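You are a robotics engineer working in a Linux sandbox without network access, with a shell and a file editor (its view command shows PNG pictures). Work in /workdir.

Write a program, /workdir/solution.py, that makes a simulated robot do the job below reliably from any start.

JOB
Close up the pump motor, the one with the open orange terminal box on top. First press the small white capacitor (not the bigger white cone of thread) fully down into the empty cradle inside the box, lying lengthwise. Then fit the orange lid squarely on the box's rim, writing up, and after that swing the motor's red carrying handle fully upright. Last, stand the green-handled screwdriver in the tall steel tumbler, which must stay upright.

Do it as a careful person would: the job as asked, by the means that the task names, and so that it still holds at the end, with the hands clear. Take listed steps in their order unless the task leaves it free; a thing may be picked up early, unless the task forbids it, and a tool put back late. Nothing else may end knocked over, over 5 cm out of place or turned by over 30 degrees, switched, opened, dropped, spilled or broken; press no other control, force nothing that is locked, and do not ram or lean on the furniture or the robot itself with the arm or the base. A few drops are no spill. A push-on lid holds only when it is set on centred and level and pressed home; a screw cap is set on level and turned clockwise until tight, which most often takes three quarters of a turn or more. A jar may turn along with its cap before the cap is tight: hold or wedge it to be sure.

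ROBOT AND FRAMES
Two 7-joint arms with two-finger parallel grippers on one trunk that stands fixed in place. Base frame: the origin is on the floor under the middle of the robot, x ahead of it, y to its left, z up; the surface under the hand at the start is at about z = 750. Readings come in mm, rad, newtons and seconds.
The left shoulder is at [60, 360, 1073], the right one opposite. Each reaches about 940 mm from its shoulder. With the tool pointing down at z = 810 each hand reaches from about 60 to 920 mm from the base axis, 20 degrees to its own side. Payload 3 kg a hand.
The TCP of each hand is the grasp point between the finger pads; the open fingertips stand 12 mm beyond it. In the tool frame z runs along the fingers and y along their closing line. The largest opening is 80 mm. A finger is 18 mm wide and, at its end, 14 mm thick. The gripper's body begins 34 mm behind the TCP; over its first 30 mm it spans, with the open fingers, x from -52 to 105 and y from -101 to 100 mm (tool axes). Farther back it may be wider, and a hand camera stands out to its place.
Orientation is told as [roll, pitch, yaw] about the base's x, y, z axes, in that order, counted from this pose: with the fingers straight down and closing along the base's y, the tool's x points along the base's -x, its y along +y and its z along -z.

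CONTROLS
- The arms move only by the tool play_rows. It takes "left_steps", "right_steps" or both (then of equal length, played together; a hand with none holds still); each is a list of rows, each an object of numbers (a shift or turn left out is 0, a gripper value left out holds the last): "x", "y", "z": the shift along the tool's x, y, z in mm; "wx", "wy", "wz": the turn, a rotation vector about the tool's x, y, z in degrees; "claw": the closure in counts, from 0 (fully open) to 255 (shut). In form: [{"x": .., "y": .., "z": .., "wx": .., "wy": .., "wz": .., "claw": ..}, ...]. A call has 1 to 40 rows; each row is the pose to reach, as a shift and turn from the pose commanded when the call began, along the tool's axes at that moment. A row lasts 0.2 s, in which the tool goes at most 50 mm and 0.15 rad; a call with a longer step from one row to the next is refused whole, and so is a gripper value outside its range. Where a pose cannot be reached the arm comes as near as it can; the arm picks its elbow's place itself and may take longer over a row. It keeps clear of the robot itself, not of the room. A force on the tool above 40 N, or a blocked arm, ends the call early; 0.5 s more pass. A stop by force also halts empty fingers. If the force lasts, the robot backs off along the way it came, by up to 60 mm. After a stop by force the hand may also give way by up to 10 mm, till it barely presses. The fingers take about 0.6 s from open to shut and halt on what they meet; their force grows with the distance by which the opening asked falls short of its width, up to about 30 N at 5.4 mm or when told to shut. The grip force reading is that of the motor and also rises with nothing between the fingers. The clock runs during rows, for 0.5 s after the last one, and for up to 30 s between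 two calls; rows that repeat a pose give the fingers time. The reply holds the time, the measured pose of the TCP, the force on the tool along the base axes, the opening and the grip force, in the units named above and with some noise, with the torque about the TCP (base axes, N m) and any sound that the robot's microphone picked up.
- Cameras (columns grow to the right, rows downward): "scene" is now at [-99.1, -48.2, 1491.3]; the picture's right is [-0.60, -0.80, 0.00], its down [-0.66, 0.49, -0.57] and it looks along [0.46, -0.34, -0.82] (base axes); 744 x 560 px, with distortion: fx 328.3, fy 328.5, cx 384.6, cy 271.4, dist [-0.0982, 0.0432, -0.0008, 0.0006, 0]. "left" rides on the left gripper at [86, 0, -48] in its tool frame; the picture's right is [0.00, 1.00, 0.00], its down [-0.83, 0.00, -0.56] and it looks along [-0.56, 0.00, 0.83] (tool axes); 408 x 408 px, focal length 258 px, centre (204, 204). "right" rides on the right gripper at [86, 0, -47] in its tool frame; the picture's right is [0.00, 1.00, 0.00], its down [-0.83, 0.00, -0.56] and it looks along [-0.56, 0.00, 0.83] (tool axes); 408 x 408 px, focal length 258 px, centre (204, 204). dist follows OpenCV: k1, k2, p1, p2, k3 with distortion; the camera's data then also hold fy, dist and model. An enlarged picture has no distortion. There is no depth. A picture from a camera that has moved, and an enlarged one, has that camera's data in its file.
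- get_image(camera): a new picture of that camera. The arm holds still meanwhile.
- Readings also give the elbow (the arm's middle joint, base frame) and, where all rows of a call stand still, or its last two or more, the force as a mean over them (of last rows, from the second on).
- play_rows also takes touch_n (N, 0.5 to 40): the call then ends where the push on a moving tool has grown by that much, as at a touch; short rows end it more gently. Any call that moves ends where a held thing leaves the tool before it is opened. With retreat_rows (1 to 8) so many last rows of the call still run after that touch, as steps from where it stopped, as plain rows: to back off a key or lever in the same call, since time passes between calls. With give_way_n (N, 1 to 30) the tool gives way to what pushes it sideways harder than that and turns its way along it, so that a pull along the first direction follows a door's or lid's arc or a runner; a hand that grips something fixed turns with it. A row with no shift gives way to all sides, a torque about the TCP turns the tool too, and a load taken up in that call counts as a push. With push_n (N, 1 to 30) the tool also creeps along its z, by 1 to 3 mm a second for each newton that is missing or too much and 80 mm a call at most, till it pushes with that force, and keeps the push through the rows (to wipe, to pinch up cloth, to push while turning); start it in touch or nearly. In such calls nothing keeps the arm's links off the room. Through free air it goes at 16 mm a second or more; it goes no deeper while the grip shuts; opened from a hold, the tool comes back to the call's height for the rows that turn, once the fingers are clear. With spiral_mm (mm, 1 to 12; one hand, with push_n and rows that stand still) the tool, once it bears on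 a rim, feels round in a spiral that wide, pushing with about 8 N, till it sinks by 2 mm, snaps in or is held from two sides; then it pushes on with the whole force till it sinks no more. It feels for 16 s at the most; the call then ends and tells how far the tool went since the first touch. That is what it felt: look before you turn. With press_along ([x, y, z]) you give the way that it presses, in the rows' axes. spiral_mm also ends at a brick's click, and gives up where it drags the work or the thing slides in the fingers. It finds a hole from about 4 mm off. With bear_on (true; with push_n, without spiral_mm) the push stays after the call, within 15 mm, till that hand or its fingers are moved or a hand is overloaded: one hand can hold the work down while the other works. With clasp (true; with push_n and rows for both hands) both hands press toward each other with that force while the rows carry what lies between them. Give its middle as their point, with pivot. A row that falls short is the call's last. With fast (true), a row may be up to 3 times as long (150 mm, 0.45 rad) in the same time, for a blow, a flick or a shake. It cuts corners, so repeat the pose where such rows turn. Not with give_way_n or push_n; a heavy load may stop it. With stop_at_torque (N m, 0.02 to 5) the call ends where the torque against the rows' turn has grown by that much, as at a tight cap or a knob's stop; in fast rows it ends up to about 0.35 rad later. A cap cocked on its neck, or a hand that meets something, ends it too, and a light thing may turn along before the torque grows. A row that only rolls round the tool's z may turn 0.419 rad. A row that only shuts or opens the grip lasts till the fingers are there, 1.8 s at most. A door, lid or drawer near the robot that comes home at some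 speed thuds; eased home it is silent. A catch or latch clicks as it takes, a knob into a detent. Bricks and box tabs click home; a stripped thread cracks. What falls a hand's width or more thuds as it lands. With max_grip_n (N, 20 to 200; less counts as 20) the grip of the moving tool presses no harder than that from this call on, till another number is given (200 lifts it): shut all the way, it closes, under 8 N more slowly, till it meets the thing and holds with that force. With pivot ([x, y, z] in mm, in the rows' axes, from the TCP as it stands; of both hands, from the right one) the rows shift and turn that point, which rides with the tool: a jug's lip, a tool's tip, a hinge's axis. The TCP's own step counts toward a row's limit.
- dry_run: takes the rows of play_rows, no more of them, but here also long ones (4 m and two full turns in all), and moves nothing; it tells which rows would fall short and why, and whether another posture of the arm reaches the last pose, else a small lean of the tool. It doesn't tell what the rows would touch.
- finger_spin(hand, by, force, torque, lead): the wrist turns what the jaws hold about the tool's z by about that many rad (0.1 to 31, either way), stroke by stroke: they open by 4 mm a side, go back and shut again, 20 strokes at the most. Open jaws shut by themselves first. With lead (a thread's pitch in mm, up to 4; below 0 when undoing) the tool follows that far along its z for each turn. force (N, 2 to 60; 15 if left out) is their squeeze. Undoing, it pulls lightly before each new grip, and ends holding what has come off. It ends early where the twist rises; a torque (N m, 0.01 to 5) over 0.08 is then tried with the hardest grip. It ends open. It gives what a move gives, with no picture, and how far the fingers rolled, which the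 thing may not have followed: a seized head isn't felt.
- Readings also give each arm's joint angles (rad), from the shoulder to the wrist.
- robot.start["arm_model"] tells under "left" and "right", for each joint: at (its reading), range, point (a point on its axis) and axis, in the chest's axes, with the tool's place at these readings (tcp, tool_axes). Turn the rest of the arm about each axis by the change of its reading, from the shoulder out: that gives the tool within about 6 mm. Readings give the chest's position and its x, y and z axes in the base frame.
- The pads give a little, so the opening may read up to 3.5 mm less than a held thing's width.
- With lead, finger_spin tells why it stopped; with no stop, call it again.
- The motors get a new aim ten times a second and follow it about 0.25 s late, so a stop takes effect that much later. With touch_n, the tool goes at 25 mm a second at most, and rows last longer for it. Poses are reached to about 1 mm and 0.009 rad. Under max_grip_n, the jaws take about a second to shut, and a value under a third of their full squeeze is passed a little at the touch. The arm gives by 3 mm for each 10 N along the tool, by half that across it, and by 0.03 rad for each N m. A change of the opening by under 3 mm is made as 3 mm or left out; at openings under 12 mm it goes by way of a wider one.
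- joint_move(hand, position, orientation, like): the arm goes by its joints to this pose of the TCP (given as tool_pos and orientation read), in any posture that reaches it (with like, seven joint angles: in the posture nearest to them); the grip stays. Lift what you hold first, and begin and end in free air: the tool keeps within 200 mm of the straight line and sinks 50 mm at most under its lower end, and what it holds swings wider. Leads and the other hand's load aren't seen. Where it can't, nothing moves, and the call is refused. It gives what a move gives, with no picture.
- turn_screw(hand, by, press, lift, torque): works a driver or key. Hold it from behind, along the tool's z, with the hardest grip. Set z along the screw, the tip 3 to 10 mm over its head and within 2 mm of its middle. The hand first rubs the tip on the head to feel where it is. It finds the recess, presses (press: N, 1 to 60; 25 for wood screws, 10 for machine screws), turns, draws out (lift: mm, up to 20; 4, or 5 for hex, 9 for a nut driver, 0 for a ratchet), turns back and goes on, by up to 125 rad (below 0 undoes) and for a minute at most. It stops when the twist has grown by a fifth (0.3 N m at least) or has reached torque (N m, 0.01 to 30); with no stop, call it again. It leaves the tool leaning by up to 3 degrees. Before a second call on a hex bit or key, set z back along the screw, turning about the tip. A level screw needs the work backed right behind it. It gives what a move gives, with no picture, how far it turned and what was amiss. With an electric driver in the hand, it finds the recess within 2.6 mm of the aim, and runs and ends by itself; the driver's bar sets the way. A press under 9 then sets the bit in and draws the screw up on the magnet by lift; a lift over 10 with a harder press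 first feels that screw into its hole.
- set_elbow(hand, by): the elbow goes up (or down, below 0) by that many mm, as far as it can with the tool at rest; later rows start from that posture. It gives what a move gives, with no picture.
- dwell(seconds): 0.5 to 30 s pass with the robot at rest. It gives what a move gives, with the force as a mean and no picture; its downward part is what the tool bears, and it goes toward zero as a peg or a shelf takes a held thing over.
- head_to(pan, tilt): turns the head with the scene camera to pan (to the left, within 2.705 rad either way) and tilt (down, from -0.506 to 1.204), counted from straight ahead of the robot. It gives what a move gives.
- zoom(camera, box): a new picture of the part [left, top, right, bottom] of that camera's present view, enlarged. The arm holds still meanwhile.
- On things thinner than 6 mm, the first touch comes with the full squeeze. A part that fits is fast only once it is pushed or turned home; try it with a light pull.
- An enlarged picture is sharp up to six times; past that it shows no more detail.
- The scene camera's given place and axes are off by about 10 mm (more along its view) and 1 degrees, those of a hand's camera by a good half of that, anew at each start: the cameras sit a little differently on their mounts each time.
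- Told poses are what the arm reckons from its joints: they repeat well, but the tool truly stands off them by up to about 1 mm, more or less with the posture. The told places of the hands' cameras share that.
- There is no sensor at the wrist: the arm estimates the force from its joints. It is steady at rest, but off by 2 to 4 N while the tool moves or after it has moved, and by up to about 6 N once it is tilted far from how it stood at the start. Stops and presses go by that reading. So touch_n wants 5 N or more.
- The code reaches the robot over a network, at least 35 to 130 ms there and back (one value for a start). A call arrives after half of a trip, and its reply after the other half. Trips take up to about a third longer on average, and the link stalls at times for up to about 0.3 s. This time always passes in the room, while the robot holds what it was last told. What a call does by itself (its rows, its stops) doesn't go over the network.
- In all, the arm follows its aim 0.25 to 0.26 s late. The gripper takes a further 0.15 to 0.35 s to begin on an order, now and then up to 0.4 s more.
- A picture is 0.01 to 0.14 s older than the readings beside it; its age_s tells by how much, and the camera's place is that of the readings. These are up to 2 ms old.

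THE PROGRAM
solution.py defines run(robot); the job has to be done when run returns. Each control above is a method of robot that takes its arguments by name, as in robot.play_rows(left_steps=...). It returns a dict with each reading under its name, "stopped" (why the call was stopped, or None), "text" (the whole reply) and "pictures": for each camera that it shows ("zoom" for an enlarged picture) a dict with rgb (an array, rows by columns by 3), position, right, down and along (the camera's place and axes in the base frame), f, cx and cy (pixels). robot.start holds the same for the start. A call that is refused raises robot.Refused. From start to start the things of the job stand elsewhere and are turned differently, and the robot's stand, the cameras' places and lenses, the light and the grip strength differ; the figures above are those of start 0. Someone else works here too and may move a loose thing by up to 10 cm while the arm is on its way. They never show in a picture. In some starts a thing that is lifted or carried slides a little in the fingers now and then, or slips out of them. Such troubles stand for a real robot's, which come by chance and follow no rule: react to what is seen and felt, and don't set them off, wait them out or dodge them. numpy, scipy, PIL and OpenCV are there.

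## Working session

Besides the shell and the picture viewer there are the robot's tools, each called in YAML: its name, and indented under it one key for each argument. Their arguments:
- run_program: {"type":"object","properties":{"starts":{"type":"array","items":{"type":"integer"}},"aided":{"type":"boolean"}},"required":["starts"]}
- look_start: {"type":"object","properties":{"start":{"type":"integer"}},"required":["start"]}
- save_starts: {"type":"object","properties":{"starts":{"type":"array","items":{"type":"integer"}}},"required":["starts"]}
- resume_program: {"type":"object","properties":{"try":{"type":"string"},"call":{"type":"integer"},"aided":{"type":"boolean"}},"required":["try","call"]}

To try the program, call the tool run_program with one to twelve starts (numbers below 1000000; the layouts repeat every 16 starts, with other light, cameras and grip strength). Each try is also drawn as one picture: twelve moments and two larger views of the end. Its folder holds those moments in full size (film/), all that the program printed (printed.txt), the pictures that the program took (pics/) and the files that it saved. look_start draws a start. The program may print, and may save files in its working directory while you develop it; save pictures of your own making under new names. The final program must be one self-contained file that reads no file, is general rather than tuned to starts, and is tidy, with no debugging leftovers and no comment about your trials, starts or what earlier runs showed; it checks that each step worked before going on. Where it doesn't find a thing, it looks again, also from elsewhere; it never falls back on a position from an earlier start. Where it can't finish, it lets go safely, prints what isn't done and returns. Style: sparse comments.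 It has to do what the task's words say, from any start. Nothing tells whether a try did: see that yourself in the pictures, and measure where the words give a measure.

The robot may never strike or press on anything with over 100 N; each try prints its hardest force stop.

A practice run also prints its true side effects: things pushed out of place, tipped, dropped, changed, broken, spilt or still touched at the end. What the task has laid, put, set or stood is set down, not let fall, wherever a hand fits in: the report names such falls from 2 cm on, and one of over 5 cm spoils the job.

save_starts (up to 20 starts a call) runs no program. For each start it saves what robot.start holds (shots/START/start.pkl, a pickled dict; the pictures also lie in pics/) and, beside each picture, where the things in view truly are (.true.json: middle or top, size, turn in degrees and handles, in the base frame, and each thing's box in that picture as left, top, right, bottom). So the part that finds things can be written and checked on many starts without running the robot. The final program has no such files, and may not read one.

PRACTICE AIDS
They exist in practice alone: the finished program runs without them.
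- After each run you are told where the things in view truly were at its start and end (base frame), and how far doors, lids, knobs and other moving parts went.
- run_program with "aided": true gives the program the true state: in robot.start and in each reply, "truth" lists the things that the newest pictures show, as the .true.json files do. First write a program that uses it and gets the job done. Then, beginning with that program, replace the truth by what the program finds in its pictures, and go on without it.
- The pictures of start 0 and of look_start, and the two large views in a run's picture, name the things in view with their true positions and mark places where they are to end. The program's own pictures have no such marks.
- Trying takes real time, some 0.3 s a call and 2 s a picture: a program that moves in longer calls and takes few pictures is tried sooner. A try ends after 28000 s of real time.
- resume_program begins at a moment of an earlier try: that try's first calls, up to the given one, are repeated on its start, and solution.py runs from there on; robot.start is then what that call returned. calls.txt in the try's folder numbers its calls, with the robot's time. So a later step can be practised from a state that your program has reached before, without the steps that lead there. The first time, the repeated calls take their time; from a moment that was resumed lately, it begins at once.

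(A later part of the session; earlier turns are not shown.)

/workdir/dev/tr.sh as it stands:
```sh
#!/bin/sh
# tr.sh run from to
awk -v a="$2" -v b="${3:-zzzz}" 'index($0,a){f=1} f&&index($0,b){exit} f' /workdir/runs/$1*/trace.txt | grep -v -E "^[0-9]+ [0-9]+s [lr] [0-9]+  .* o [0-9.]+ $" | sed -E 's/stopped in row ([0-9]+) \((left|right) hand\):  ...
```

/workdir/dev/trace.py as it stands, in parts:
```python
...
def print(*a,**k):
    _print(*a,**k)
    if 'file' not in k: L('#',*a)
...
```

run_program:
  starts: [19,20,21,22,25,26,28,29,30,31]
  aided: true

```text
start 19: the program ran to its end; ended at 315 s after 182 calls; force stops 0; side effects: none; picture: runs/017_start19/film.png
truly, at the start (base frame, mm): new capacitor middle [568.0, 174.0, 766.0], turned 21.0 degrees; capacitor cradle top [465.0, -132.0, 869.0], turned -79.0 degrees; terminal box lid middle [482.0, 22.0, 763.0], turned 3.0 degrees; terminal box rim top [479.0, -129.0, 902.0], turned -79.0 degrees; carrying handle middle [536.0, -118.0, 862.0], turned to -110.0 degrees (shut -110.0, open 0.0); green screwdriver middle [800.0, -189.0, 760.0], turned -90.0 degrees; steel tumbler middle [461.0, -435.0, 807.0], turned -90.0 degrees; thin wire offcut middle [534.0, -420.0, 757.0]; thin wire offcut middle [525.0, -421.0, 755.0]; long tie bolt middle [514.0, -418.0, 753.0], turned -126.0 degrees; combination spanner middle [528.0, -454.0, 754.0], turned -107.0 degrees; rusty 12 mm nut middle [556.0, -409.0, 753.0], turned -21.0 degrees; white thread cone middle [628.0, -347.0, 777.0], turned -69.0 degrees; 18 mm steel washer middle [576.0, -420.0, 751.0], turned -90.0 degrees; combination spanner middle [573.0, -466.0, 754.0], turned -98.0 degrees; teal wire middle [600.0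, -337.0, 761.0]
truly, at the end (base frame, mm): new capacitor middle [465.0, -133.0, 886.0], turned -79.0 degrees; capacitor cradle top [465.0, -132.0, 869.0], turned -79.0 degrees; terminal box lid middle [479.0, -130.0, 912.0], turned 101.0 degrees; terminal box rim top [479.0, -129.0, 902.0], turned -79.0 degrees; carrying handle middle [480.0, -129.0, 945.0], turned to -0.7 degrees (shut -110.0, open 0.0); green screwdriver middle [460.0, -445.0, 832.0], turned 77.0 degrees; steel tumbler middle [461.0, -435.0, 807.0], turned -90.0 degrees; 14 mm wrench socket middle [499.0, -643.0, 764.0], turned 129.0 degrees; yellow screwdriver middle [538.0, -710.0, 762.0], turned 3.0 degrees; steel gear middle [513.0, -603.0, 760.0], turned -90.0 degrees; round tin middle [525.0, -622.0, 766.0], turned -90.0 degrees; 17 mm wrench socket middle [543.0, -646.0, 766.0], turned 37.0 degrees; 12 mm wrench socket middle [559.0, -610.0, 769.0], turned -90.0 degrees
truly, parts that move: carrying handle turns from -110 (shut) to 0 (open) degrees: -110 at the start, -110 to 0 on the way, -0.7 at the end; motor fan turns from 0 (shut) to 360 (open) degrees: 0 at the start, 0 to 0 on the way, -0 at the end; pliers handle turns from 0 (shut) to 30 (open) degrees: -0 at the start, -0 to -0 on the way, -0 at the end; cooler motor shaft turns from 0 (shut) to 360 (open) degrees: -0 at the start, -0 to -0 on the way, -0 at the end
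recheck 0.99 [-0.  1.  0.] -0.3
in hand [-0.6  0.   4.2] share 0.58
capacitor u -2.2 v -0.2 askew 0.1
height 0.1
capacitor u -1.8 v -0.5 askew 0.2
recheck 0.81 [1.8 1.5 0. ] 0.2
recheck 0.73 [2.3 0.4 0. ] 0.1
lid off [-0.2 -1.8  0. ] askew -0.5
lid height 2.4 0.0
lid off [1.1 0.4 0. ] askew -0.0
handle angle 106.0
handle angle 1.0
recheck 0.93 [-0.1 -1.3  0. ] 0.1
in hand [3.  0.  5.7] share 0.80
in hand [-0.4  0.  -0.6] share 0.71
stand True [-0.00359967 -0.68438823 -2.37060932]
calls 182 time 315

start 20: the program ran to its end; ended at 284 s after 167 calls; force stops 0; side effects: none; picture: runs/017_start20/film.png
truly, at the start (base frame, mm): new capacitor middle [600.0, -32.0, 766.0], turned -90.0 degrees; capacitor cradle top [415.0, -182.0, 869.0], turned -79.0 degrees; terminal box lid middle [428.0, 7.0, 763.0], turned -91.0 degrees; terminal box rim top [429.0, -179.0, 902.0], turned -79.0 degrees; carrying handle middle [486.0, -168.0, 862.0], turned to -110.0 degrees (shut -110.0, open 0.0); green screwdriver middle [750.0, -239.0, 760.0], turned -90.0 degrees; steel tumbler middle [411.0, -485.0, 807.0], turned -90.0 degrees; motor fan middle [416.0, -110.0, 812.0], turned to 0.0 degrees (shut 0.0, open 360.0); 13 mm steel nut middle [380.0, 95.0, 753.0], turned -90.0 degrees; casing bolt middle [396.0, 111.0, 753.0], turned 124.0 degrees; white thread cone middle [578.0, -397.0, 777.0], turned -69.0 degrees; thin wire offcut middle [484.0, -470.0, 757.0]; pump motor middle [433.0, -197.0, 826.0], turned -79.0 degrees; thin wire offcut middle [475.0, -471.0, 755.0]; rusty casing bolt middle [414.0, 123.0, 753.0], turned 90.0 degrees; long tie bolt middle [464.0, -468.0, 753.0], turned -126.0 degrees
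truly, at the end (base frame, mm): new capacitor middle [415.0, -184.0, 886.0], turned -78.0 degrees; capacitor cradle top [415.0, -182.0, 869.0], turned -79.0 degrees; terminal box lid middle [429.0, -179.0, 912.0], turned -79.0 degrees; terminal box rim top [429.0, -179.0, 902.0], turned -79.0 degrees; carrying handle middle [429.0, -179.0, 945.0], turned to -0.0 degrees (shut -110.0, open 0.0); green screwdriver middle [409.0, -476.0, 832.0], turned -101.0 degrees; steel tumbler middle [411.0, -486.0, 807.0], turned -90.0 degrees; 14 mm wrench socket middle [449.0, -693.0, 764.0], turned 129.0 degrees; steel gear middle [463.0, -653.0, 760.0], turned -90.0 degrees; round tin middle [475.0, -672.0, 766.0], turned -90.0 degrees; yellow screwdriver middle [488.0, -760.0, 762.0], turned 3.0 degrees; 17 mm wrench socket middle [493.0, -696.0, 766.0], turned 37.0 degrees; 12 mm wrench socket middle [509.0, -660.0, 769.0], turned -90.0 degrees; combination spanner middle [478.0, -504.0, 754.0], turned -107.0 degrees; thin wire offcut middle [475.0, -471.0, 755.0]; rewound stator middle [615.0, -655.0, 801.0], turned -90.0 degrees
truly, parts that move: carrying handle turns from -110 (shut) to 0 (open) degrees: -110 at the start, -110 to -0 on the way, -0 at the end; motor fan turns from 0 (shut) to 360 (open) degrees: 0 at the start, 0 to 0 on the way, 0 at the end; pliers handle turns from 0 (shut) to 30 (open) degrees: -0 at the start, -0 to -0 on the way, -0 at the end; cooler motor shaft turns from 0 (shut) to 360 (open) degrees: -0 at the start, -0 to -0 on the way, -0 at the end
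recheck 0.93 [1.4 0.4 0. ] -0.0
in hand [-0.1  0.  -3.2] share 0.76
capacitor u -1.3 v -0.7 askew 1.0
height 0.4
capacitor u -0.7 v -0.2 askew 1.0
recheck 0.71 [0.9 2.5 0. ] 0.1
lid off [-0.5 -1.5  0. ] askew 0.2
lid height 2.6 0.2
lid off [ 0.4 -0.7  0. ] askew 0.3
handle angle 104.0
handle angle -1.0
recheck 0.88 [ 1.2 -1.   0. ] -0.3
in hand [2.4 0.  4.7] share 0.83
in hand [-0.4  0.  -0.5] share 0.86
stand True [-0.3674301  -0.03953168 -2.06612402]
calls 167 time 284

start 21: the program ran to its end; ended at 311 s after 169 calls; force stops 0; side effects: none; picture: runs/017_start21/film.png
truly, at the start (base frame, mm): new capacitor middle [700.0, 268.0, 766.0], turned -90.0 degrees; capacitor cradle top [515.0, 118.0, 869.0], turned -79.0 degrees; terminal box lid middle [510.0, 295.0, 763.0], turned 141.0 degrees; terminal box rim top [529.0, 121.0, 902.0], turned -79.0 degrees; carrying handle middle [586.0, 132.0, 862.0], turned to -110.0 degrees (shut -110.0, open 0.0); green screwdriver middle [850.0, 61.0, 760.0], turned -90.0 degrees; steel tumbler middle [511.0, -185.0, 807.0], turned -90.0 degrees; motor fan middle [516.0, 190.0, 812.0], turned to 0.0 degrees (shut 0.0, open 360.0); 13 mm steel nut middle [480.0, 395.0, 753.0], turned -90.0 degrees; casing bolt middle [496.0, 411.0, 753.0], turned 124.0 degrees; rusty casing bolt middle [514.0, 423.0, 753.0], turned 90.0 degrees; brass impeller middle [485.0, 502.0, 757.0], turned -90.0 degrees; casing bolt middle [546.0, 452.0, 753.0], turned -34.0 degrees; pump motor middle [533.0, 103.0, 826.0], turned -79.0 degrees; black motor cable middle [595.0, 156.0, 809.0]; cotton string middle [564.0, 519.0, 753.0]
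truly, at the end (base frame, mm): capacitor cradle top [515.0, 118.0, 869.0], turned -79.0 degrees; terminal box lid middle [529.0, 121.0, 912.0], turned 101.0 degrees; terminal box rim top [529.0, 121.0, 902.0], turned -79.0 degrees; carrying handle middle [530.0, 121.0, 945.0], turned to -1.0 degrees (shut -110.0, open 0.0); green screwdriver middle [514.0, -194.0, 832.0], turned 103.0 degrees; steel tumbler middle [511.0, -185.0, 807.0], turned -90.0 degrees; brass impeller middle [485.0, 502.0, 757.0], turned -90.0 degrees; ceiling fan cover middle [561.0, 672.0, 771.0], turned -90.0 degrees
truly, parts that move: carrying handle turns from -110 (shut) to 0 (open) degrees: -110 at the start, -110 to 0 on the way, -1 at the end; motor fan turns from 0 (shut) to 360 (open) degrees: 0 at the start, 0 to 0 on the way, 0 at the end; pliers handle turns from 0 (shut) to 30 (open) degrees: -0 at the start, -0 to -0 on the way, -0 at the end
recheck 0.97 [0.5 0.5 0. ] 0.3
in hand [-0.9  0.   3.9] share 0.72
capacitor u -4.4 v -1.4 askew -0.3
height 0.1
capacitor u -2.7 v -0.1 askew 0.2
recheck 0.74 [-1.6  1.3  0. ] -0.2
lid off [-1.3  1.8  0. ] askew -0.7
lid height 2.4 0.4
lid off [1.  0.2 0. ] askew -0.1
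handle angle 107.0
handle angle 1.0
recheck 0.93 [ 0.1 -0.6  0. ] 0.2
in hand [0.1 0.  3.7] share 0.76
stand True [ 0.50810394 -1.10362276 -2.13721904]
calls 169 time 311

start 22: the program ran to its end; ended at 273 s after 176 calls; force stops 0; side effects: box lid tipped; box lid on the floor; box lid was dropped, not set down; picture: runs/017_start22/film.png
truly, at the start (base frame, mm): new capacitor middle [700.0, 268.0, 766.0], turned -90.0 degrees; capacitor cradle top [515.0, 118.0, 869.0], turned -79.0 degrees; terminal box lid middle [537.0, 296.0, 763.0], turned 49.0 degrees; terminal box rim top [529.0, 121.0, 902.0], turned -79.0 degrees; carrying handle middle [586.0, 132.0, 862.0], turned to -110.0 degrees (shut -110.0, open 0.0); green screwdriver middle [850.0, 61.0, 760.0], turned -90.0 degrees; steel tumbler middle [511.0, -186.0, 807.0], turned -90.0 degrees; white thread cone middle [678.0, -97.0, 777.0], turned -69.0 degrees; motor fan middle [516.0, 190.0, 812.0], turned to 0.0 degrees (shut 0.0, open 360.0); rewound stator middle [715.0, -355.0, 801.0], turned -90.0 degrees; thin wire offcut middle [584.0, -170.0, 757.0]; combination spanner middle [623.0, -217.0, 754.0], turned -98.0 degrees; teal wire middle [650.0, -88.0, 761.0]; rusty 12 mm nut middle [606.0, -159.0, 753.0], turned -21.0 degrees; 18 mm steel washer middle [626.0, -170.0, 751.0], turned -90.0 degrees; thin wire offcut middle [575.0, -171.0, 755.0]
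truly, at the end (base frame, mm): 
truly, parts that move: carrying handle turns from -110 (shut) to 0 (open) degrees: -110 at the start, -110 to -110 on the way, -110 at the end; motor fan turns from 0 (shut) to 360 (open) degrees: 0 at the start, 0 to 0 on the way, -0 at the end; pliers handle turns from 0 (shut) to 30 (open) degrees: -0 at the start, -0 to -0 on the way, -0 at the end
recheck 0.95 [ 1.4 -0.1  0. ] -0.4
in hand [-1.5 -0.  -2.1] share 0.75
capacitor u -4.1 v 0.4 askew -4.5
height -0.3
capacitor u -4.3 v 0.4 askew -5.0
recheck 0.75 [1.4 0.6 0. ] 0.4
fit_lid: it slipped out of the fingers
fit_lid: no room to grip the lid
recheck 0.10 [-2.6 -1.2  0. ] -2.4
fit_lid: the lid is no longer where it was
recheck 0.14 [-2.7 -0.4  0. ] -1.4
fit_lid: the lid is no longer where it was
fit_lid: no room to grip the lid
fit_lid: no room to grip the lid
Not done: the lid, the handle, the screwdriver
calls 176 time 273

start 25: the program ran to its end; ended at 316 s after 170 calls; force stops 0; side effects: none; picture: runs/017_start25/film.png
truly, at the start (base frame, mm): new capacitor middle [700.0, 268.0, 766.0], turned -90.0 degrees; capacitor cradle top [515.0, 118.0, 869.0], turned -79.0 degrees; terminal box lid middle [512.0, 309.0, 763.0], turned -83.0 degrees; terminal box rim top [529.0, 121.0, 902.0], turned -79.0 degrees; carrying handle middle [586.0, 132.0, 862.0], turned to -110.0 degrees (shut -110.0, open 0.0); green screwdriver middle [850.0, 61.0, 760.0], turned -90.0 degrees; steel tumbler middle [511.0, -186.0, 807.0], turned -90.0 degrees; white thread cone middle [678.0, -97.0, 777.0], turned -69.0 degrees; thin wire offcut middle [584.0, -170.0, 757.0]; thin wire offcut middle [575.0, -171.0, 755.0]; long tie bolt middle [564.0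, -168.0, 753.0], turned -126.0 degrees; rusty 12 mm nut middle [606.0, -159.0, 753.0], turned -21.0 degrees; teal wire middle [650.0, -88.0, 761.0]; combination spanner middle [578.0, -204.0, 754.0], turned -107.0 degrees; 18 mm steel washer middle [626.0, -170.0, 751.0], turned -90.0 degrees; combination spanner middle [623.0, -217.0, 754.0], turned -98.0 degrees
truly, at the end (base frame, mm): capacitor cradle top [515.0, 118.0, 869.0], turned -79.0 degrees; terminal box lid middle [529.0, 120.0, 912.0], turned -79.0 degrees; terminal box rim top [529.0, 121.0, 902.0], turned -79.0 degrees; carrying handle middle [531.0, 121.0, 945.0], turned to -1.4 degrees (shut -110.0, open 0.0); green screwdriver middle [513.0, -194.0, 832.0], turned 109.0 degrees; steel tumbler middle [511.0, -185.0, 807.0], turned -90.0 degrees; brass impeller middle [485.0, 502.0, 757.0], turned -90.0 degrees; ceiling fan cover middle [561.0, 672.0, 771.0], turned -90.0 degrees
truly, parts that move: carrying handle turns from -110 (shut) to 0 (open) degrees: -110 at the start, -110 to 0 on the way, -1.4 at the end; motor fan turns from 0 (shut) to 360 (open) degrees: 0 at the start, 0 to 0 on the way, 0 at the end; pliers handle turns from 0 (shut) to 30 (open) degrees: -0 at the start, -0 to -0 on the way, -0 at the end
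recheck 0.97 [ 0.3 -0.2  0. ] 0.1
in hand [-0.4  0.   0.4] share 0.76
capacitor u -2.1 v 0.9 askew -1.2
height 0.1
capacitor u -2.2 v 1.2 askew -1.3
recheck 0.73 [0.2 2.1 0. ] -0.0
lid off [-0.4  0.2  0. ] askew 0.5
lid height 0.2 0.2
lid off [ 0.8 -0.1  0. ] askew -0.0
handle angle 111.0
handle angle 1.0
recheck 0.85 [ 0.7 -0.1  0. ] 0.1
in hand [2.6 0.  5.2] share 0.58
in hand [-0.5  0.   0.1] share 0.59
stand True [ 0.49926515 -0.4179216  -0.58140299]
calls 170 time 316

start 26: the program ran to its end; ended at 295 s after 165 calls; force stops 0; side effects: none; picture: runs/017_start26/film.png
truly, at the start (base frame, mm): new capacitor middle [650.0, 18.0, 766.0], turned -90.0 degrees; capacitor cradle top [465.0, -132.0, 869.0], turned -79.0 degrees; terminal box lid middle [485.0, 49.0, 763.0], turned -92.0 degrees; terminal box rim top [479.0, -129.0, 902.0], turned -79.0 degrees; carrying handle middle [536.0, -118.0, 862.0], turned to -110.0 degrees (shut -110.0, open 0.0); green screwdriver middle [800.0, -189.0, 760.0], turned -90.0 degrees; steel tumbler middle [461.0, -436.0, 807.0], turned -90.0 degrees; motor fan middle [466.0, -60.0, 812.0], turned to 0.0 degrees (shut 0.0, open 360.0); white thread middle [416.0, -353.0, 751.0]; thick cotton string middle [449.0, -342.0, 752.0]; lid screw middle [450.0, -305.0, 753.0], turned 2.0 degrees; pump motor middle [483.0, -148.0, 826.0], turned -79.0 degrees; long tie bolt middle [514.0, -418.0, 753.0], turned -126.0 degrees; combination spanner middle [528.0, -454.0, 754.0], turned -107.0 degrees; rusty 12 mm nut middle [556.0, -409.0, 753.0], turned -21.0 degrees; pliers handle middle [552.0, -271.0, 756.0], turned to -0.0 degrees (shut 0.0, open 30.0)
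truly, at the end (base frame, mm): new capacitor middle [465.0, -132.0, 886.0], turned -79.0 degrees; capacitor cradle top [465.0, -132.0, 869.0], turned -79.0 degrees; terminal box lid middle [479.0, -130.0, 912.0], turned -79.0 degrees; terminal box rim top [479.0, -129.0, 902.0], turned -79.0 degrees; carrying handle middle [479.0, -129.0, 945.0], turned to -0.4 degrees (shut -110.0, open 0.0); green screwdriver middle [459.0, -444.0, 832.0], turned 77.0 degrees; steel tumbler middle [461.0, -435.0, 807.0], turned -90.0 degrees; 14 mm wrench socket middle [499.0, -643.0, 764.0], turned 129.0 degrees; yellow screwdriver middle [538.0, -710.0, 762.0], turned 3.0 degrees; steel gear middle [513.0, -603.0, 760.0], turned -90.0 degrees; round tin middle [525.0, -622.0, 766.0], turned -90.0 degrees; 17 mm wrench socket middle [543.0, -646.0, 766.0], turned 37.0 degrees; 12 mm wrench socket middle [559.0, -610.0, 769.0], turned -90.0 degrees
truly, parts that move: carrying handle turns from -110 (shut) to 0 (open) degrees: -110 at the start, -110 to 0 on the way, -0.4 at the end; motor fan turns from 0 (shut) to 360 (open) degrees: 0 at the start, 0 to 0 on the way, -0 at the end; pliers handle turns from 0 (shut) to 30 (open) degrees: -0 at the start, -0 to -0 on the way, -0 at the end; cooler motor shaft turns from 0 (shut) to 360 (open) degrees: -0 at the start, -0 to -0 on the way, -0 at the end
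recheck 0.96 [ 0.3 -0.6  0. ] -0.0
in hand [-0.   0.   6.1] share 0.58
capacitor u -3.6 v 0.1 askew -0.2
height 0.6
capacitor u -2.9 v -0.2 askew -0.2
recheck 0.70 [-0.5  2.2  0. ] 0.2
lid off [0.2 0.6 0. ] askew -0.7
lid height 0.5 0.4
lid off [ 0.9 -0.1  0. ] askew -0.0
handle angle 111.0
handle angle 0.0
recheck 0.91 [-0.4  1.3  0. ] -0.1
in hand [2.  0.  3.9] share 0.79
stand True [ 0.64229637 -0.00892662  1.98199507]
calls 165 time 295

start 28: the program ran to its end; ended at 295 s after 176 calls; force stops 0; side effects: none; picture: runs/017_start28/film.png
truly, at the start (base frame, mm): new capacitor middle [650.0, 18.0, 766.0], turned -90.0 degrees; capacitor cradle top [465.0, -132.0, 869.0], turned -79.0 degrees; terminal box lid middle [500.0, 65.0, 763.0], turned -90.0 degrees; terminal box rim top [479.0, -129.0, 902.0], turned -79.0 degrees; carrying handle middle [536.0, -118.0, 862.0], turned to -110.0 degrees (shut -110.0, open 0.0); green screwdriver middle [800.0, -189.0, 760.0], turned -90.0 degrees; steel tumbler middle [431.0, -395.0, 807.0], turned 176.0 degrees; stepped coil former middle [663.0, 299.0, 817.0], turned -90.0 degrees; ring spanner middle [673.0, 141.0, 754.0], turned 65.0 degrees; shaft seal middle [606.0, 83.0, 753.0], turned -90.0 degrees; red sleeving packet middle [766.0, 137.0, 755.0]; small blue screwdriver middle [743.0, 55.0, 754.0], turned 79.0 degrees; insulating paper scrap middle [634.0, 238.0, 751.0], its own corners [[583.0, 257.0, 750.0], [589.0, 207.0, 750.0], [686.0, 220.0, 750.0], [680.0, 269.0, 750.0]], 100% lying open; 10 mm black nut middle [758.0, 26.0, 752.0], turned 2.0 degrees; pump motor middle [483.0, -147.0, 826.0], turned -79.0 degrees; lid screw middle [589.0, -4.0, 753.0], turned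 -118.0 degrees
truly, at the end (base frame, mm): new capacitor middle [466.0, -132.0, 886.0], turned -79.0 degrees; capacitor cradle top [465.0, -132.0, 869.0], turned -79.0 degrees; terminal box lid middle [479.0, -130.0, 912.0], turned -79.0 degrees; terminal box rim top [479.0, -129.0, 902.0], turned -79.0 degrees; carrying handle middle [479.0, -129.0, 945.0], turned to -0.0 degrees (shut -110.0, open 0.0); green screwdriver middle [430.0, -392.0, 832.0], turned -96.0 degrees; steel tumbler middle [430.0, -401.0, 807.0], turned 178.0 degrees; 14 mm wrench socket middle [499.0, -643.0, 764.0], turned 129.0 degrees; yellow screwdriver middle [538.0, -710.0, 762.0], turned 3.0 degrees; steel gear middle [513.0, -603.0, 760.0], turned -90.0 degrees; round tin middle [525.0, -622.0, 766.0], turned -90.0 degrees; 17 mm wrench socket middle [543.0, -646.0, 766.0], turned 37.0 degrees; 12 mm wrench socket middle [559.0, -610.0, 769.0], turned -90.0 degrees
truly, parts that move: carrying handle turns from -110 (shut) to 0 (open) degrees: -110 at the start, -110 to 0 on the way, -0 at the end; pliers handle turns from 0 (shut) to 30 (open) degrees: -0 at the start, -0 to -0 on the way, -0 at the end; motor fan turns from 0 (shut) to 360 (open) degrees: 0 at the start, 0 to 0 on the way, -0 at the end; cooler motor shaft turns from 0 (shut) to 360 (open) degrees: -0 at the start, -0 to -0 on the way, -0 at the end
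recheck 0.89 [ 1.6 -1.2  0. ] -0.2
in hand [-1.6 -0.  -5.7] share 0.65
capacitor u -1.5 v 1.0 askew -0.2
height -0.7
capacitor u -2.5 v 1.1 askew -0.2
recheck 0.71 [-0.   1.7  0. ] 0.1
lid off [-0.8 -0.5  0. ] askew -0.2
lid height -0.8 -0.6
lid off [ 0.5 -0.1  0. ] askew 0.0
handle angle 48.0
raise_handle: the grip closed to 0 mm
handle angle 104.0
handle angle 0.0
recheck 0.89 [-0.  -1.4  0. ] 0.2
in hand [1.3 0.  6.9] share 0.71
in hand [0.1 0.  0.7] share 0.67
stand True [ 0.09421738 -0.27233136 -4.76953196]
calls 176 time 295

start 29: the program ran to its end; ended at 386 s after 228 calls; force stops 0; side effects: none; picture: runs/017_start29/film.png
truly, at the start (base frame, mm): new capacitor middle [481.0, 64.0, 766.0], turned 1.0 degrees; capacitor cradle top [415.0, -182.0, 869.0], turned -79.0 degrees; terminal box lid middle [438.0, -16.0, 763.0], turned 170.0 degrees; terminal box rim top [429.0, -179.0, 902.0], turned -79.0 degrees; carrying handle middle [486.0, -168.0, 862.0], turned to -110.0 degrees (shut -110.0, open 0.0); green screwdriver middle [750.0, -239.0, 760.0], turned -90.0 degrees; steel tumbler middle [411.0, -486.0, 807.0], turned -90.0 degrees; motor fan middle [416.0, -110.0, 812.0], turned to 0.0 degrees (shut 0.0, open 360.0); 13 mm steel nut middle [380.0, 95.0, 753.0], turned -90.0 degrees; casing bolt middle [396.0, 111.0, 753.0], turned 124.0 degrees; rusty casing bolt middle [414.0, 123.0, 753.0], turned 90.0 degrees; black motor cable middle [495.0, -144.0, 809.0]; pump motor middle [433.0, -197.0, 826.0], turned -79.0 degrees; casing bolt middle [446.0, 152.0, 753.0], turned -34.0 degrees; lid screw middle [400.0, -355.0, 753.0], turned 2.0 degrees; shaft seal middle [556.0, 33.0, 753.0], turned -90.0 degrees
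truly, at the end (base frame, mm): new capacitor middle [416.0, -181.0, 886.0], turned -79.0 degrees; capacitor cradle top [415.0, -182.0, 869.0], turned -79.0 degrees; terminal box lid middle [429.0, -180.0, 912.0], turned 101.0 degrees; terminal box rim top [429.0, -179.0, 902.0], turned -79.0 degrees; carrying handle middle [431.0, -179.0, 945.0], turned to -1.6 degrees (shut -110.0, open 0.0); green screwdriver middle [411.0, -485.0, 832.0], turned -96.0 degrees; steel tumbler middle [409.0, -494.0, 807.0], turned -89.0 degrees; 14 mm wrench socket middle [449.0, -693.0, 764.0], turned 129.0 degrees; steel gear middle [463.0, -653.0, 760.0], turned -90.0 degrees; round tin middle [475.0, -672.0, 766.0], turned -90.0 degrees; yellow screwdriver middle [488.0, -760.0, 762.0], turned 3.0 degrees; 17 mm wrench socket middle [493.0, -696.0, 766.0], turned 37.0 degrees; 12 mm wrench socket middle [509.0, -660.0, 769.0], turned -90.0 degrees; combination spanner middle [478.0, -504.0, 754.0], turned -107.0 degrees; thin wire offcut middle [475.0, -471.0, 755.0]; rewound stator middle [615.0, -655.0, 801.0], turned -90.0 degrees
truly, parts that move: carrying handle turns from -110 (shut) to 0 (open) degrees: -110 at the start, -110 to -0 on the way, -1.6 at the end; motor fan turns from 0 (shut) to 360 (open) degrees: 0 at the start, 0 to 0 on the way, -0 at the end; pliers handle turns from 0 (shut) to 30 (open) degrees: -0 at the start, -0 to -0 on the way, -0 at the end; cooler motor shaft turns from 0 (shut) to 360 (open) degrees: -0 at the start, -0 to -0 on the way, -0 at the end; tester dial turns from 0 (shut) to 110 (open) degrees: 0 at the start, 0 to 0 on the way, 0 at the end
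recheck 0.92 [-0.3  0.   0. ] 0.1
in hand [-1.5  0.  -2.4] share 0.74
capacitor u -3.0 v -1.0 askew 0.1
height 4.3
capacitor u -4.3 v -0.8 askew 0.1
height 4.5
capacitor u -3.8 v 1.0 askew 0.0
height 0.7
capacitor u -3.8 v 1.1 askew 0.2
recheck 0.77 [-1.2  1.5  0. ] 0.1
recheck 0.79 [-1.5 -0.2  0. ] 0.1
lid off [-2.2  1.5  0. ] askew -0.2
lid height 3.1 0.4
lid off [ 0.5 -0.5  0. ] askew -0.1
handle angle 111.0
handle angle 1.0
recheck 0.91 [-0.2 -0.9  0. ] 0.0
in hand [2.2 0.  8.3] share 0.80
in hand [-0.6  0.   0.4] share 0.84
stand True [ 0.35901022  0.29886148 -5.41365037]
calls 228 time 386

start 30: the program ran to its end; ended at 354 s after 189 calls; force stops 0; side effects: none; picture: runs/017_start30/film.png
truly, at the start (base frame, mm): new capacitor middle [700.0, 168.0, 766.0], turned -90.0 degrees; capacitor cradle top [515.0, 18.0, 869.0], turned -79.0 degrees; terminal box lid middle [547.0, 198.0, 763.0], turned 111.0 degrees; terminal box rim top [529.0, 21.0, 902.0], turned -79.0 degrees; carrying handle middle [586.0, 32.0, 862.0], turned to -110.0 degrees (shut -110.0, open 0.0); green screwdriver middle [850.0, -39.0, 760.0], turned -90.0 degrees; steel tumbler middle [511.0, -286.0, 807.0], turned -90.0 degrees; white thread cone middle [678.0, -197.0, 777.0], turned -69.0 degrees; red motor lead middle [704.0, -85.0, 776.0]; teal wire middle [650.0, -188.0, 761.0]; teal wire middle [647.0, -154.0, 760.0]; red pliers middle [622.0, -137.0, 756.0], turned -151.0 degrees; ceiling fan stator middle [767.0, -148.0, 765.0], turned -90.0 degrees; pliers handle middle [602.0, -121.0, 756.0], turned to -0.0 degrees (shut 0.0, open 30.0); rusty 12 mm nut middle [606.0, -259.0, 753.0], turned -21.0 degrees; blue motor lead middle [696.0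, -33.0, 769.0]
truly, at the end (base frame, mm): capacitor cradle top [515.0, 19.0, 869.0], turned -79.0 degrees; terminal box lid middle [530.0, 22.0, 912.0], turned 101.0 degrees; terminal box rim top [529.0, 21.0, 902.0], turned -79.0 degrees; carrying handle middle [534.0, 22.0, 945.0], turned to -5.1 degrees (shut -110.0, open 0.0); green screwdriver middle [516.0, -293.0, 832.0], turned 122.0 degrees; steel tumbler middle [511.0, -285.0, 807.0], turned -90.0 degrees; yellow screwdriver middle [588.0, -560.0, 762.0], turned 3.0 degrees
truly, parts that move: carrying handle turns from -110 (shut) to 0 (open) degrees: -110 at the start, -110 to -0 on the way, -5.1 at the end; pliers handle turns from 0 (shut) to 30 (open) degrees: -0 at the start, -0 to -0 on the way, -0 at the end; motor fan turns from 0 (shut) to 360 (open) degrees: 0 at the start, 0 to 0 on the way, 0 at the end; cooler motor shaft turns from 0 (shut) to 360 (open) degrees: -0 at the start, -0 to -0 on the way, -0 at the end
recheck 0.94 [-0. -1.  0.] 0.2
rake [826.98819718   2.1225101  773.56570214] [826.7   2.1 773.7] False
recheck 0.99 [0.3 0.8 0. ] 0.3
in hand [-0.6  0.   7. ] share 0.69
capacitor u -4.4 v 0.4 askew -0.1
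height 0.5
capacitor u -3.9 v 0.6 askew -0.4
recheck 0.77 [-0.7  2.6  0. ] -0.4
lid off [-0.3  0.4  0. ] askew 0.2
lid height 0.3 0.4
lid off [ 1.  -0.1  0. ] askew -0.0
handle angle 112.0
handle angle 0.0
recheck 0.86 [-0.3 -0.2  0. ] -0.4
in hand [-0.7 -0.   0.1] share 0.57
stand True [ 0.19748426 -0.54955921 -2.81284778]
calls 189 time 354

start 31: the program ran to its end; ended at 277 s after 165 calls; force stops 0; side effects: none; picture: runs/017_start31/film.png
truly, at the start (base frame, mm): new capacitor middle [650.0, 18.0, 766.0], turned -90.0 degrees; capacitor cradle top [465.0, -132.0, 869.0], turned -79.0 degrees; terminal box lid middle [467.0, 34.0, 763.0], turned 94.0 degrees; terminal box rim top [479.0, -129.0, 902.0], turned -79.0 degrees; carrying handle middle [536.0, -118.0, 862.0], turned to -110.0 degrees (shut -110.0, open 0.0); green screwdriver middle [800.0, -189.0, 760.0], turned -90.0 degrees; steel tumbler middle [461.0, -436.0, 807.0], turned -90.0 degrees; stepped coil former middle [663.0, 299.0, 817.0], turned -90.0 degrees; ring spanner middle [673.0, 141.0, 754.0], turned 65.0 degrees; white thread cone middle [628.0, -347.0, 777.0], turned -69.0 degrees; red sleeving packet middle [766.0, 137.0, 755.0]; shaft seal middle [606.0, 83.0, 753.0], turned -90.0 degrees; teal wire middle [600.0, -338.0, 761.0]; insulating paper scrap middle [635.0, 238.0, 751.0], its own corners [[583.0, 257.0, 750.0], [589.0, 207.0, 750.0], [686.0, 220.0, 750.0], [680.0, 269.0, 750.0]], 100% lying open; teal wire middle [597.0, -304.0, 760.0]; small blue screwdriver middle [743.0, 55.0, 754.0], turned 79.0 degrees
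truly, at the end (base frame, mm): new capacitor middle [466.0, -132.0, 886.0], turned -79.0 degrees; capacitor cradle top [465.0, -132.0, 869.0], turned -79.0 degrees; terminal box lid middle [479.0, -130.0, 912.0], turned 101.0 degrees; terminal box rim top [479.0, -129.0, 902.0], turned -79.0 degrees; carrying handle middle [480.0, -129.0, 945.0], turned to -0.7 degrees (shut -110.0, open 0.0); green screwdriver middle [460.0, -444.0, 833.0], turned 84.0 degrees; steel tumbler middle [461.0, -435.0, 807.0], turned -90.0 degrees; 14 mm wrench socket middle [499.0, -643.0, 764.0], turned 129.0 degrees; yellow screwdriver middle [538.0, -710.0, 762.0], turned 3.0 degrees; steel gear middle [513.0, -603.0, 760.0], turned -90.0 degrees; round tin middle [525.0, -622.0, 766.0], turned -90.0 degrees; 17 mm wrench socket middle [543.0, -646.0, 766.0], turned 37.0 degrees; 12 mm wrench socket middle [559.0, -610.0, 769.0], turned -90.0 degrees
truly, parts that move: carrying handle turns from -110 (shut) to 0 (open) degrees: -110 at the start, -110 to 0 on the way, -0.7 at the end; pliers handle turns from 0 (shut) to 30 (open) degrees: -0 at the start, -0 to -0 on the way, -0 at the end; motor fan turns from 0 (shut) to 360 (open) degrees: 0 at the start, 0 to 0 on the way, -0 at the end; cooler motor shaft turns from 0 (shut) to 360 (open) degrees: -0 at the start, -0 to -0 on the way, -0 at the end
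recheck 0.96 [1.  0.6 0. ] -0.3
in hand [ 1.6  0.  -2.2] share 0.58
capacitor u -3.4 v 0.9 askew -0.3
height 1.0
capacitor u -3.1 v 1.0 askew -0.4
recheck 0.68 [0.6 2.7 0. ] 0.0
lid off [0.1 0.7 0. ] askew -0.3
lid height 1.5 1.4
lid off [ 0.8 -0.2  0. ] askew -0.0
handle angle 115.0
handle angle 1.0
recheck 0.87 [ 1.  -1.1  0. ] 0.2
in hand [5.7 0.  1.6] share 0.62
stand True [ 0.29277391 -0.51959141  2.93193556]
calls 165 time 277
```

```bash
cd /workdir; sed -n '/> take_lid/,/> withdraw/p' runs/017_start22/trace.txt | head -22 | cut -c1-220; echo; sed -n '/> swing_handle/,$p' runs/017_start30/trace.txt | grep -n -E "handle|^>|^#" | cut -c1-200; echo;  dev/tr.sh 017_start29 "> take_driver" | cut -c1-170 
```

```text
> take_lid
> find lid
71 121s l 16  [327.5, 639.2, 1137.4] F [-0.6, 0.9, -0.3] o 0.0 
72 122s l 1  [330.1, 640.1, 1136.5] F [-1.7, 0.5, -0.3] o 0.0 
76 126s l 16  [592.6, 303.8, 1045.8] F [-3.3, -0.6, 0.4] o 0.0 
79 128s l 2  [557.1, 275.5, 1045.5] F [-1.5, -0.3, -0.5] o 0.0 
81 129s l 2  [563.8, 338.3, 1046.6] F [-1.0, -1.9, 0.7] o 0.0 
< find ([535.8, 296.3, 750.0], 48.9, 772) cpu 1.5
choose left cost 3.0 gap 30 slack 285 yaw -131 [ 0.  0. -1.] [567.4, 332.5, 770.5] cpu 0.0
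83 136s l 27  [567.5, 332.0, 840.0] F [-0.4, -1.3, 0.4] o 68.0 
# recheck 0.75 [1.4 0.6 0. ] 0.4
85 137s l 2  [571.2, 334.9, 801.1] F [-0.6, 0.7, 0.6] o 68.0 
86 139s l 7 {'touch_n': 6} [570.9, 335.2, 771.0] F [-2.8, 0.2, 0.5] o 68.0 
87 140s l 2  [568.8, 333.7, 770.1] F [-1.5, -0.6, -0.6] o 68.0 
88 141s l 1  [568.8, 333.7, 770.2] F [-1.2, -0.7, -0.2] o 54.8 
90 144s l 8  [568.5, 333.6, 810.4] F [-1.4, -0.5, -0.5] o 54.8  lid [536.0, 296.0, 804.0, 49.0, 0] inhand [-49.7, 0.2, 6.2]
> lay_lid
91 145s l 16  [568.5, 333.2, 1008.2] F [-1.5, -0.5, 0.2] o 0.0 stopped in row 6 (left hand): the held thing left the tool;  thud lid [230.0, 281.0, 118.0, 117.0, 89] inhand [-265.4, -222.6, 888.7]
# fit_lid: it slipped out of the fingers
> withdraw
> take_lid
> find lid

1:> swing_handle
7:138 247s l 26 {'touch_n': 18} [546.7, 0.4, 964.9] F [1.5, -1.7, 4.1] o 14.0  handle [-9.4]
8:139 250s l 11 {'touch_n': 9} [533.7, -2.3, 965.7] F [2.9, -2.6, 2.2] o 13.7 stopped in row 11 (left hand): the force on the tool changed handle [-0.0]
12:# handle angle 0.0
13:> stand_driver
14:> find tumbler
20:> take_driver
21:> find screwdriver
31:# recheck 0.86 [-0.3 -0.2  0. ] -0.4
37:> lower_driver
38:> find tumbler
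45:# in hand [-0.7 -0.   0.1] share 0.57
46:181 334s l 35 {'touch_n': 6} [520.2, -301.1, 900.9] F [1.1, -2.2, 0.6] o 22.6 stopped in row 35 (left hand): the force on the tool changed lid [530.0, 22.0, 912.0, 101.0, 0] inhand [-147.8, -170.5,
47:# stand True [ 0.19748426 -0.54955921 -2.81284778]
54:# calls 189 time 354

> take_driver
> find screwdriver
< find ([750,-186.1,760.5],270.2,4133) cpu 0.7
choose right cost 0.6 gap 14 slack 84 yaw -90 [ 0.07 -0.17 -0.98] [749.5,-172.1,766.5] cpu 0.1
# recheck 0.91 [-0.2 -0.9  0. ] 0.0
206 341s r 7 {'touch_n': 6} [749.3,-173.3,767] F [-0.1,-1,1] o 33.5 
208 350s r 40 {'touch_n': 12} [714.8,-104.4,894.9] F [-0.9,0.4,-1.6] o 22.7  sd [715,-168,875,-90,12] inhand [-62.9,-1,22]
209 351s r 1 {'touch_n': 12} [713.7,-103.5,899.4] F [0.4,0.8,-1.5] o 22.7  sd [714,-167,880,-90,12] inhand [-62.8,-0.8,21.5]
> lower_driver
> find tumbler
210 356s r 22  [410.7,-551.4,1070.3] F [-0.4,0.8,-1.8] o 22.7  sd [410,-603,1029,-91,33] inhand [-62.3,-0.2,22.2]
213 357s r 2  [367.6,-563.1,1070.7] F [1.6,0.3,-0.4] o 22.7  sd [366,-615,1030,-91,33] inhand [-62.4,-1.1,21.5]
215 358s r 2  [398.5,-507.7,1070.3] F [0.4,-0.2,-0.8] o 22.7  sd [397,-560,1029,-91,33] inhand [-62.9,-1,21.9]
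< find ([412,-487.5,864],0,769) cpu 0.6
choose right cost 2.0 gap 11 slack 396 yaw -120 [ 0.49  0.85 -0.17] [409,-492.8,968.9] cpu 0.0
217 363s r 17  [408.6,-492.7,1048.8] F [-0.2,-0.3,0.3] o 22.7  sd [413,-483,983,70,93] inhand [-62.9,-0.9,22.1]
# in hand [2.2 0.  8.3] share 0.80
choose right cost 2.5 gap 20 slack 330 yaw -100 [ 0.16  0.94 -0.31] [410.8,-494.2,966.8] cpu 0.0
219 366s r 11  [411.2,-494.1,1047.1] F [-1.2,-1.2,0.7] o 22.7  sd [411,-493,981,-105,85] inhand [-62.5,-0.4,21.7]
# in hand [-0.6  0.   0.4] share 0.84
221 374s r 36 {'touch_n': 6} [416,-466.7,895.7] F [-0.6,-0.3,-0.6] o 22.6 STOP36 sd [413,-485,832,-100,68] inhand [-62.7,0.3,21.7] tum [409,-494,807,-89,0] inhand [-88.6,
# stand True [ 0.35901022  0.29886148 -5.41365037]
222 375s r 1  [416,-466.8,895.6] F [-0.7,-0.3,-0.4] o 44.5  sd [411,-485,832,-96,67]
# calls 228 time 386
```

View /workdir/runs/017_start22/film.png

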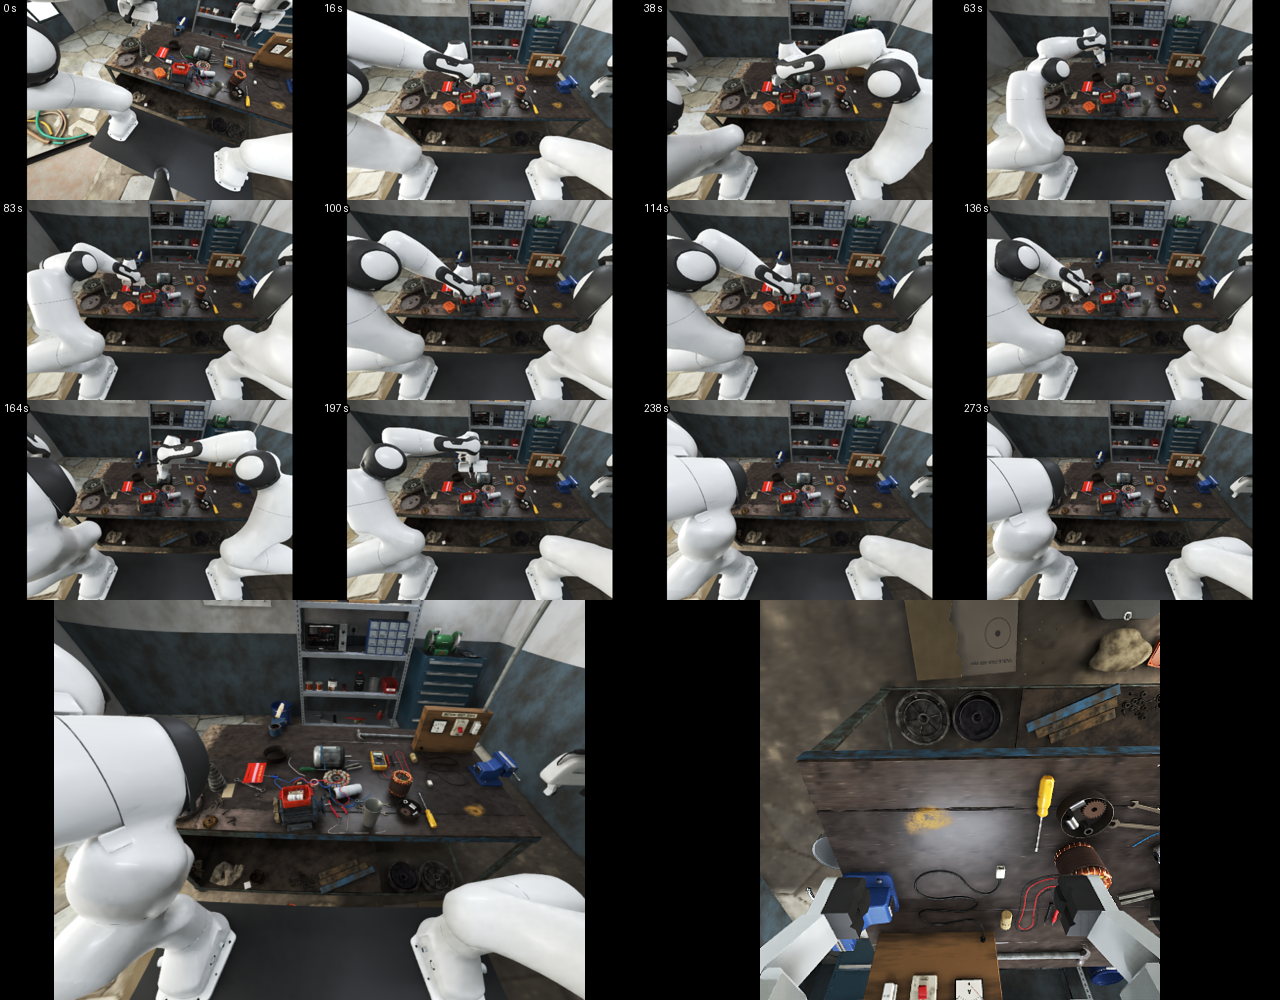

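```bash
cd /workdir; cat > solution.py <<'EOF'
import numpy as np
def T(r,name):
    for t in r.get('truth') or []:
        if t['name']==name: return t
def run(robot):
    for k in range(12):
        r=robot.play_rows(left_steps=[dict(z=-5.*i) for i in (1,2,3)])
        t=T(r,'terminal box lid'); print(round(r['time'],1),r['left_tool_pos'],r['left_opening'],r['left_grip_force'],r['stopped'],t and (t['centre'],t['yaw'],t['tilt']))
        if r['stopped']: break
EOF
grep -n -E "^(88|89|90|91) " runs/017_start22/calls.txt; grep -h -B4 "left the tool" runs/0*/trace.txt | cut -c1-200
```

```text
88:88 141.3 s play_rows
89:89 141.4 s get_image
90:90 143.6 s play_rows
91:91 145.4 s play_rows
131 201s l 2  [421.4, 39.8, 799.7] F [-2.1, 2.5, -1.4] o 67.9 
132 203s l 6 {'touch_n': 6} [422.8, 40.2, 770.2] F [0.0, 1.2, -0.1] o 67.9 
133 204s l 2  [419.3, 39.3, 770.2] F [0.9, 1.5, -0.5] o 67.9 
134 206s l 1  [419.3, 39.3, 770.3] F [1.1, 1.6, -0.5] o 54.9 
136 207s l 8  [420.0, 39.3, 796.9] F [1.3, 1.3, -0.6] o 41.2 stopped in row 6 (left hand): the held thing left the tool;  lid [377.0, 19.0, 763.0, -157.0, 0] inhand [-47.6, 1.6, 33.8]
--
86 142s l 1  [468.4, 333.2, 770.4] F [0.6, -1.7, -0.4] o 68.4 
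87 144s l 1  [468.4, 333.2, 770.4] F [0.6, -1.7, -0.3] o 55.1 
89 146s l 8  [468.7, 333.5, 810.2] F [-1.4, 0.7, -0.7] o 55.1  lid [510.0, 307.0, 803.0, -33.0, 0] inhand [-49.1, 0.6, 7.1]
> lay_lid
90 147s l 16  [468.9, 333.5, 898.1] F [-0.6, -0.4, -0.7] o 0.0 stopped in row 3 (left hand): the held thing left the tool;  lid [506.0, 329.0, 763.0, -48.0, 0] inhand [-33.5, 16.9, 135.0]
--
87 140s l 2  [568.8, 333.7, 770.1] F [-1.5, -0.6, -0.6] o 68.0 
88 141s l 1  [568.8, 333.7, 770.2] F [-1.2, -0.7, -0.2] o 54.8 
90 144s l 8  [568.5, 333.6, 810.4] F [-1.4, -0.5, -0.5] o 54.8  lid [536.0, 296.0, 804.0, 49.0, 0] inhand [-49.7, 0.2, 6.2]
> lay_lid
91 145s l 16  [568.5, 333.2, 1008.2] F [-1.5, -0.5, 0.2] o 0.0 stopped in row 6 (left hand): the held thing left the tool;  thud lid [230.0, 281.0, 118.0, 117.0, 89] inhand [-265.4, -222.6, 888.7]
```

resume_program:
  try: "017_start22"
  call: 90
  aided: true

```text
start 22: the program ran to its end; ended at 152 s after 8 calls; force stops 0; side effects: box lid on the floor; box lid was dropped, not set down; picture: runs/018_start22/film.png
truly, at the start (base frame, mm): new capacitor middle [700.0, 268.0, 766.0], turned -90.0 degrees; capacitor cradle top [515.0, 118.0, 869.0], turned -79.0 degrees; terminal box lid middle [537.0, 296.0, 763.0], turned 49.0 degrees; terminal box rim top [529.0, 121.0, 902.0], turned -79.0 degrees; carrying handle middle [586.0, 132.0, 862.0], turned to -110.0 degrees (shut -110.0, open 0.0); green screwdriver middle [850.0, 61.0, 760.0], turned -90.0 degrees; steel tumbler middle [511.0, -186.0, 807.0], turned -90.0 degrees; white thread cone middle [678.0, -97.0, 777.0], turned -69.0 degrees; motor fan middle [516.0, 190.0, 812.0], turned to 0.0 degrees (shut 0.0, open 360.0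); rewound stator middle [715.0, -355.0, 801.0], turned -90.0 degrees; thin wire offcut middle [584.0, -170.0, 757.0]; combination spanner middle [623.0, -217.0, 754.0], turned -98.0 degrees; teal wire middle [650.0, -88.0, 761.0]; rusty 12 mm nut middle [606.0, -159.0, 753.0], turned -21.0 degrees; 18 mm steel washer middle [626.0, -170.0, 751.0], turned -90.0 degrees; thin wire offcut middle [575.0, -171.0, 755.0]
truly, at the end (base frame, mm): new capacitor middle [515.0, 119.0, 886.0], turned -84.0 degrees; capacitor cradle top [515.0, 118.0, 869.0], turned -79.0 degrees; terminal box lid middle [455.0, 436.0, 774.0], turned 38.0 degrees; terminal box rim top [529.0, 121.0, 902.0], turned -79.0 degrees; carrying handle middle [586.0, 132.0, 862.0], turned to -110.0 degrees (shut -110.0, open 0.0); green screwdriver middle [850.0, 61.0, 760.0], turned -90.0 degrees; steel tumbler middle [511.0, -186.0, 807.0], turned -90.0 degrees; shaft seal middle [656.0, 333.0, 753.0], turned -90.0 degrees; motor fan middle [516.0, 190.0, 812.0], turned to -0.0 degrees (shut 0.0, open 360.0); rusty casing bolt middle [514.0, 423.0, 753.0], turned 90.0 degrees; casing bolt middle [496.0, 410.0, 753.0], turned 124.0 degrees; 13 mm steel nut middle [480.0, 395.0, 753.0], turned -90.0 degrees; casing bolt middle [546.0, 452.0, 753.0], turned -34.0 degrees; black motor cable middle [595.0, 156.0, 809.0]; ring spanner middle [723.0, 391.0, 754.0], turned 65.0 degrees; cotton string middle [579.0, 504.0, 752.0]
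truly, parts that move: carrying handle turns from -110 (shut) to 0 (open) degrees: -110 at the start, -110 to -110 on the way, -110 at the end; motor fan turns from 0 (shut) to 360 (open) degrees: 0 at the start, 0 to 0 on the way, -0 at the end; pliers handle turns from 0 (shut) to 30 (open) degrees: -0 at the start, -0 to -0 on the way, -0 at the end
144.7 [568.5, 333.9, 825.5] 54.8 34.0 None ([536.0, 296.0, 818.0], 49.0, 0)
145.9 [568.7, 333.8, 840.3] 54.8 33.5 None ([537.0, 296.0, 833.0], 49.0, 0)
147.1 [569.0, 333.6, 855.1] 54.8 34.3 None ([537.0, 296.0, 848.0], 49.0, 0)
148.2 [568.5, 333.9, 870.4] 54.8 34.0 None ([536.0, 296.0, 863.0], 49.0, 0)
149.4 [568.7, 333.5, 885.3] 54.8 34.0 None ([536.0, 296.0, 878.0], 49.0, 0)
150.6 [568.6, 333.7, 900.8] 54.8 33.9 None ([536.0, 296.0, 894.0], 49.0, 0)
151.7 [568.8, 333.6, 915.8] 46.0 0.1 None ([523.0, 313.0, 821.0], 66.0, 45)
152.1 [568.8, 333.5, 915.8] 13.2 0.0 stopped in row 1 (left hand): the held thing left the tool; the commanded pose is now the measured one ([466.0, 436.0, 778.0], 42.0, 165)
```

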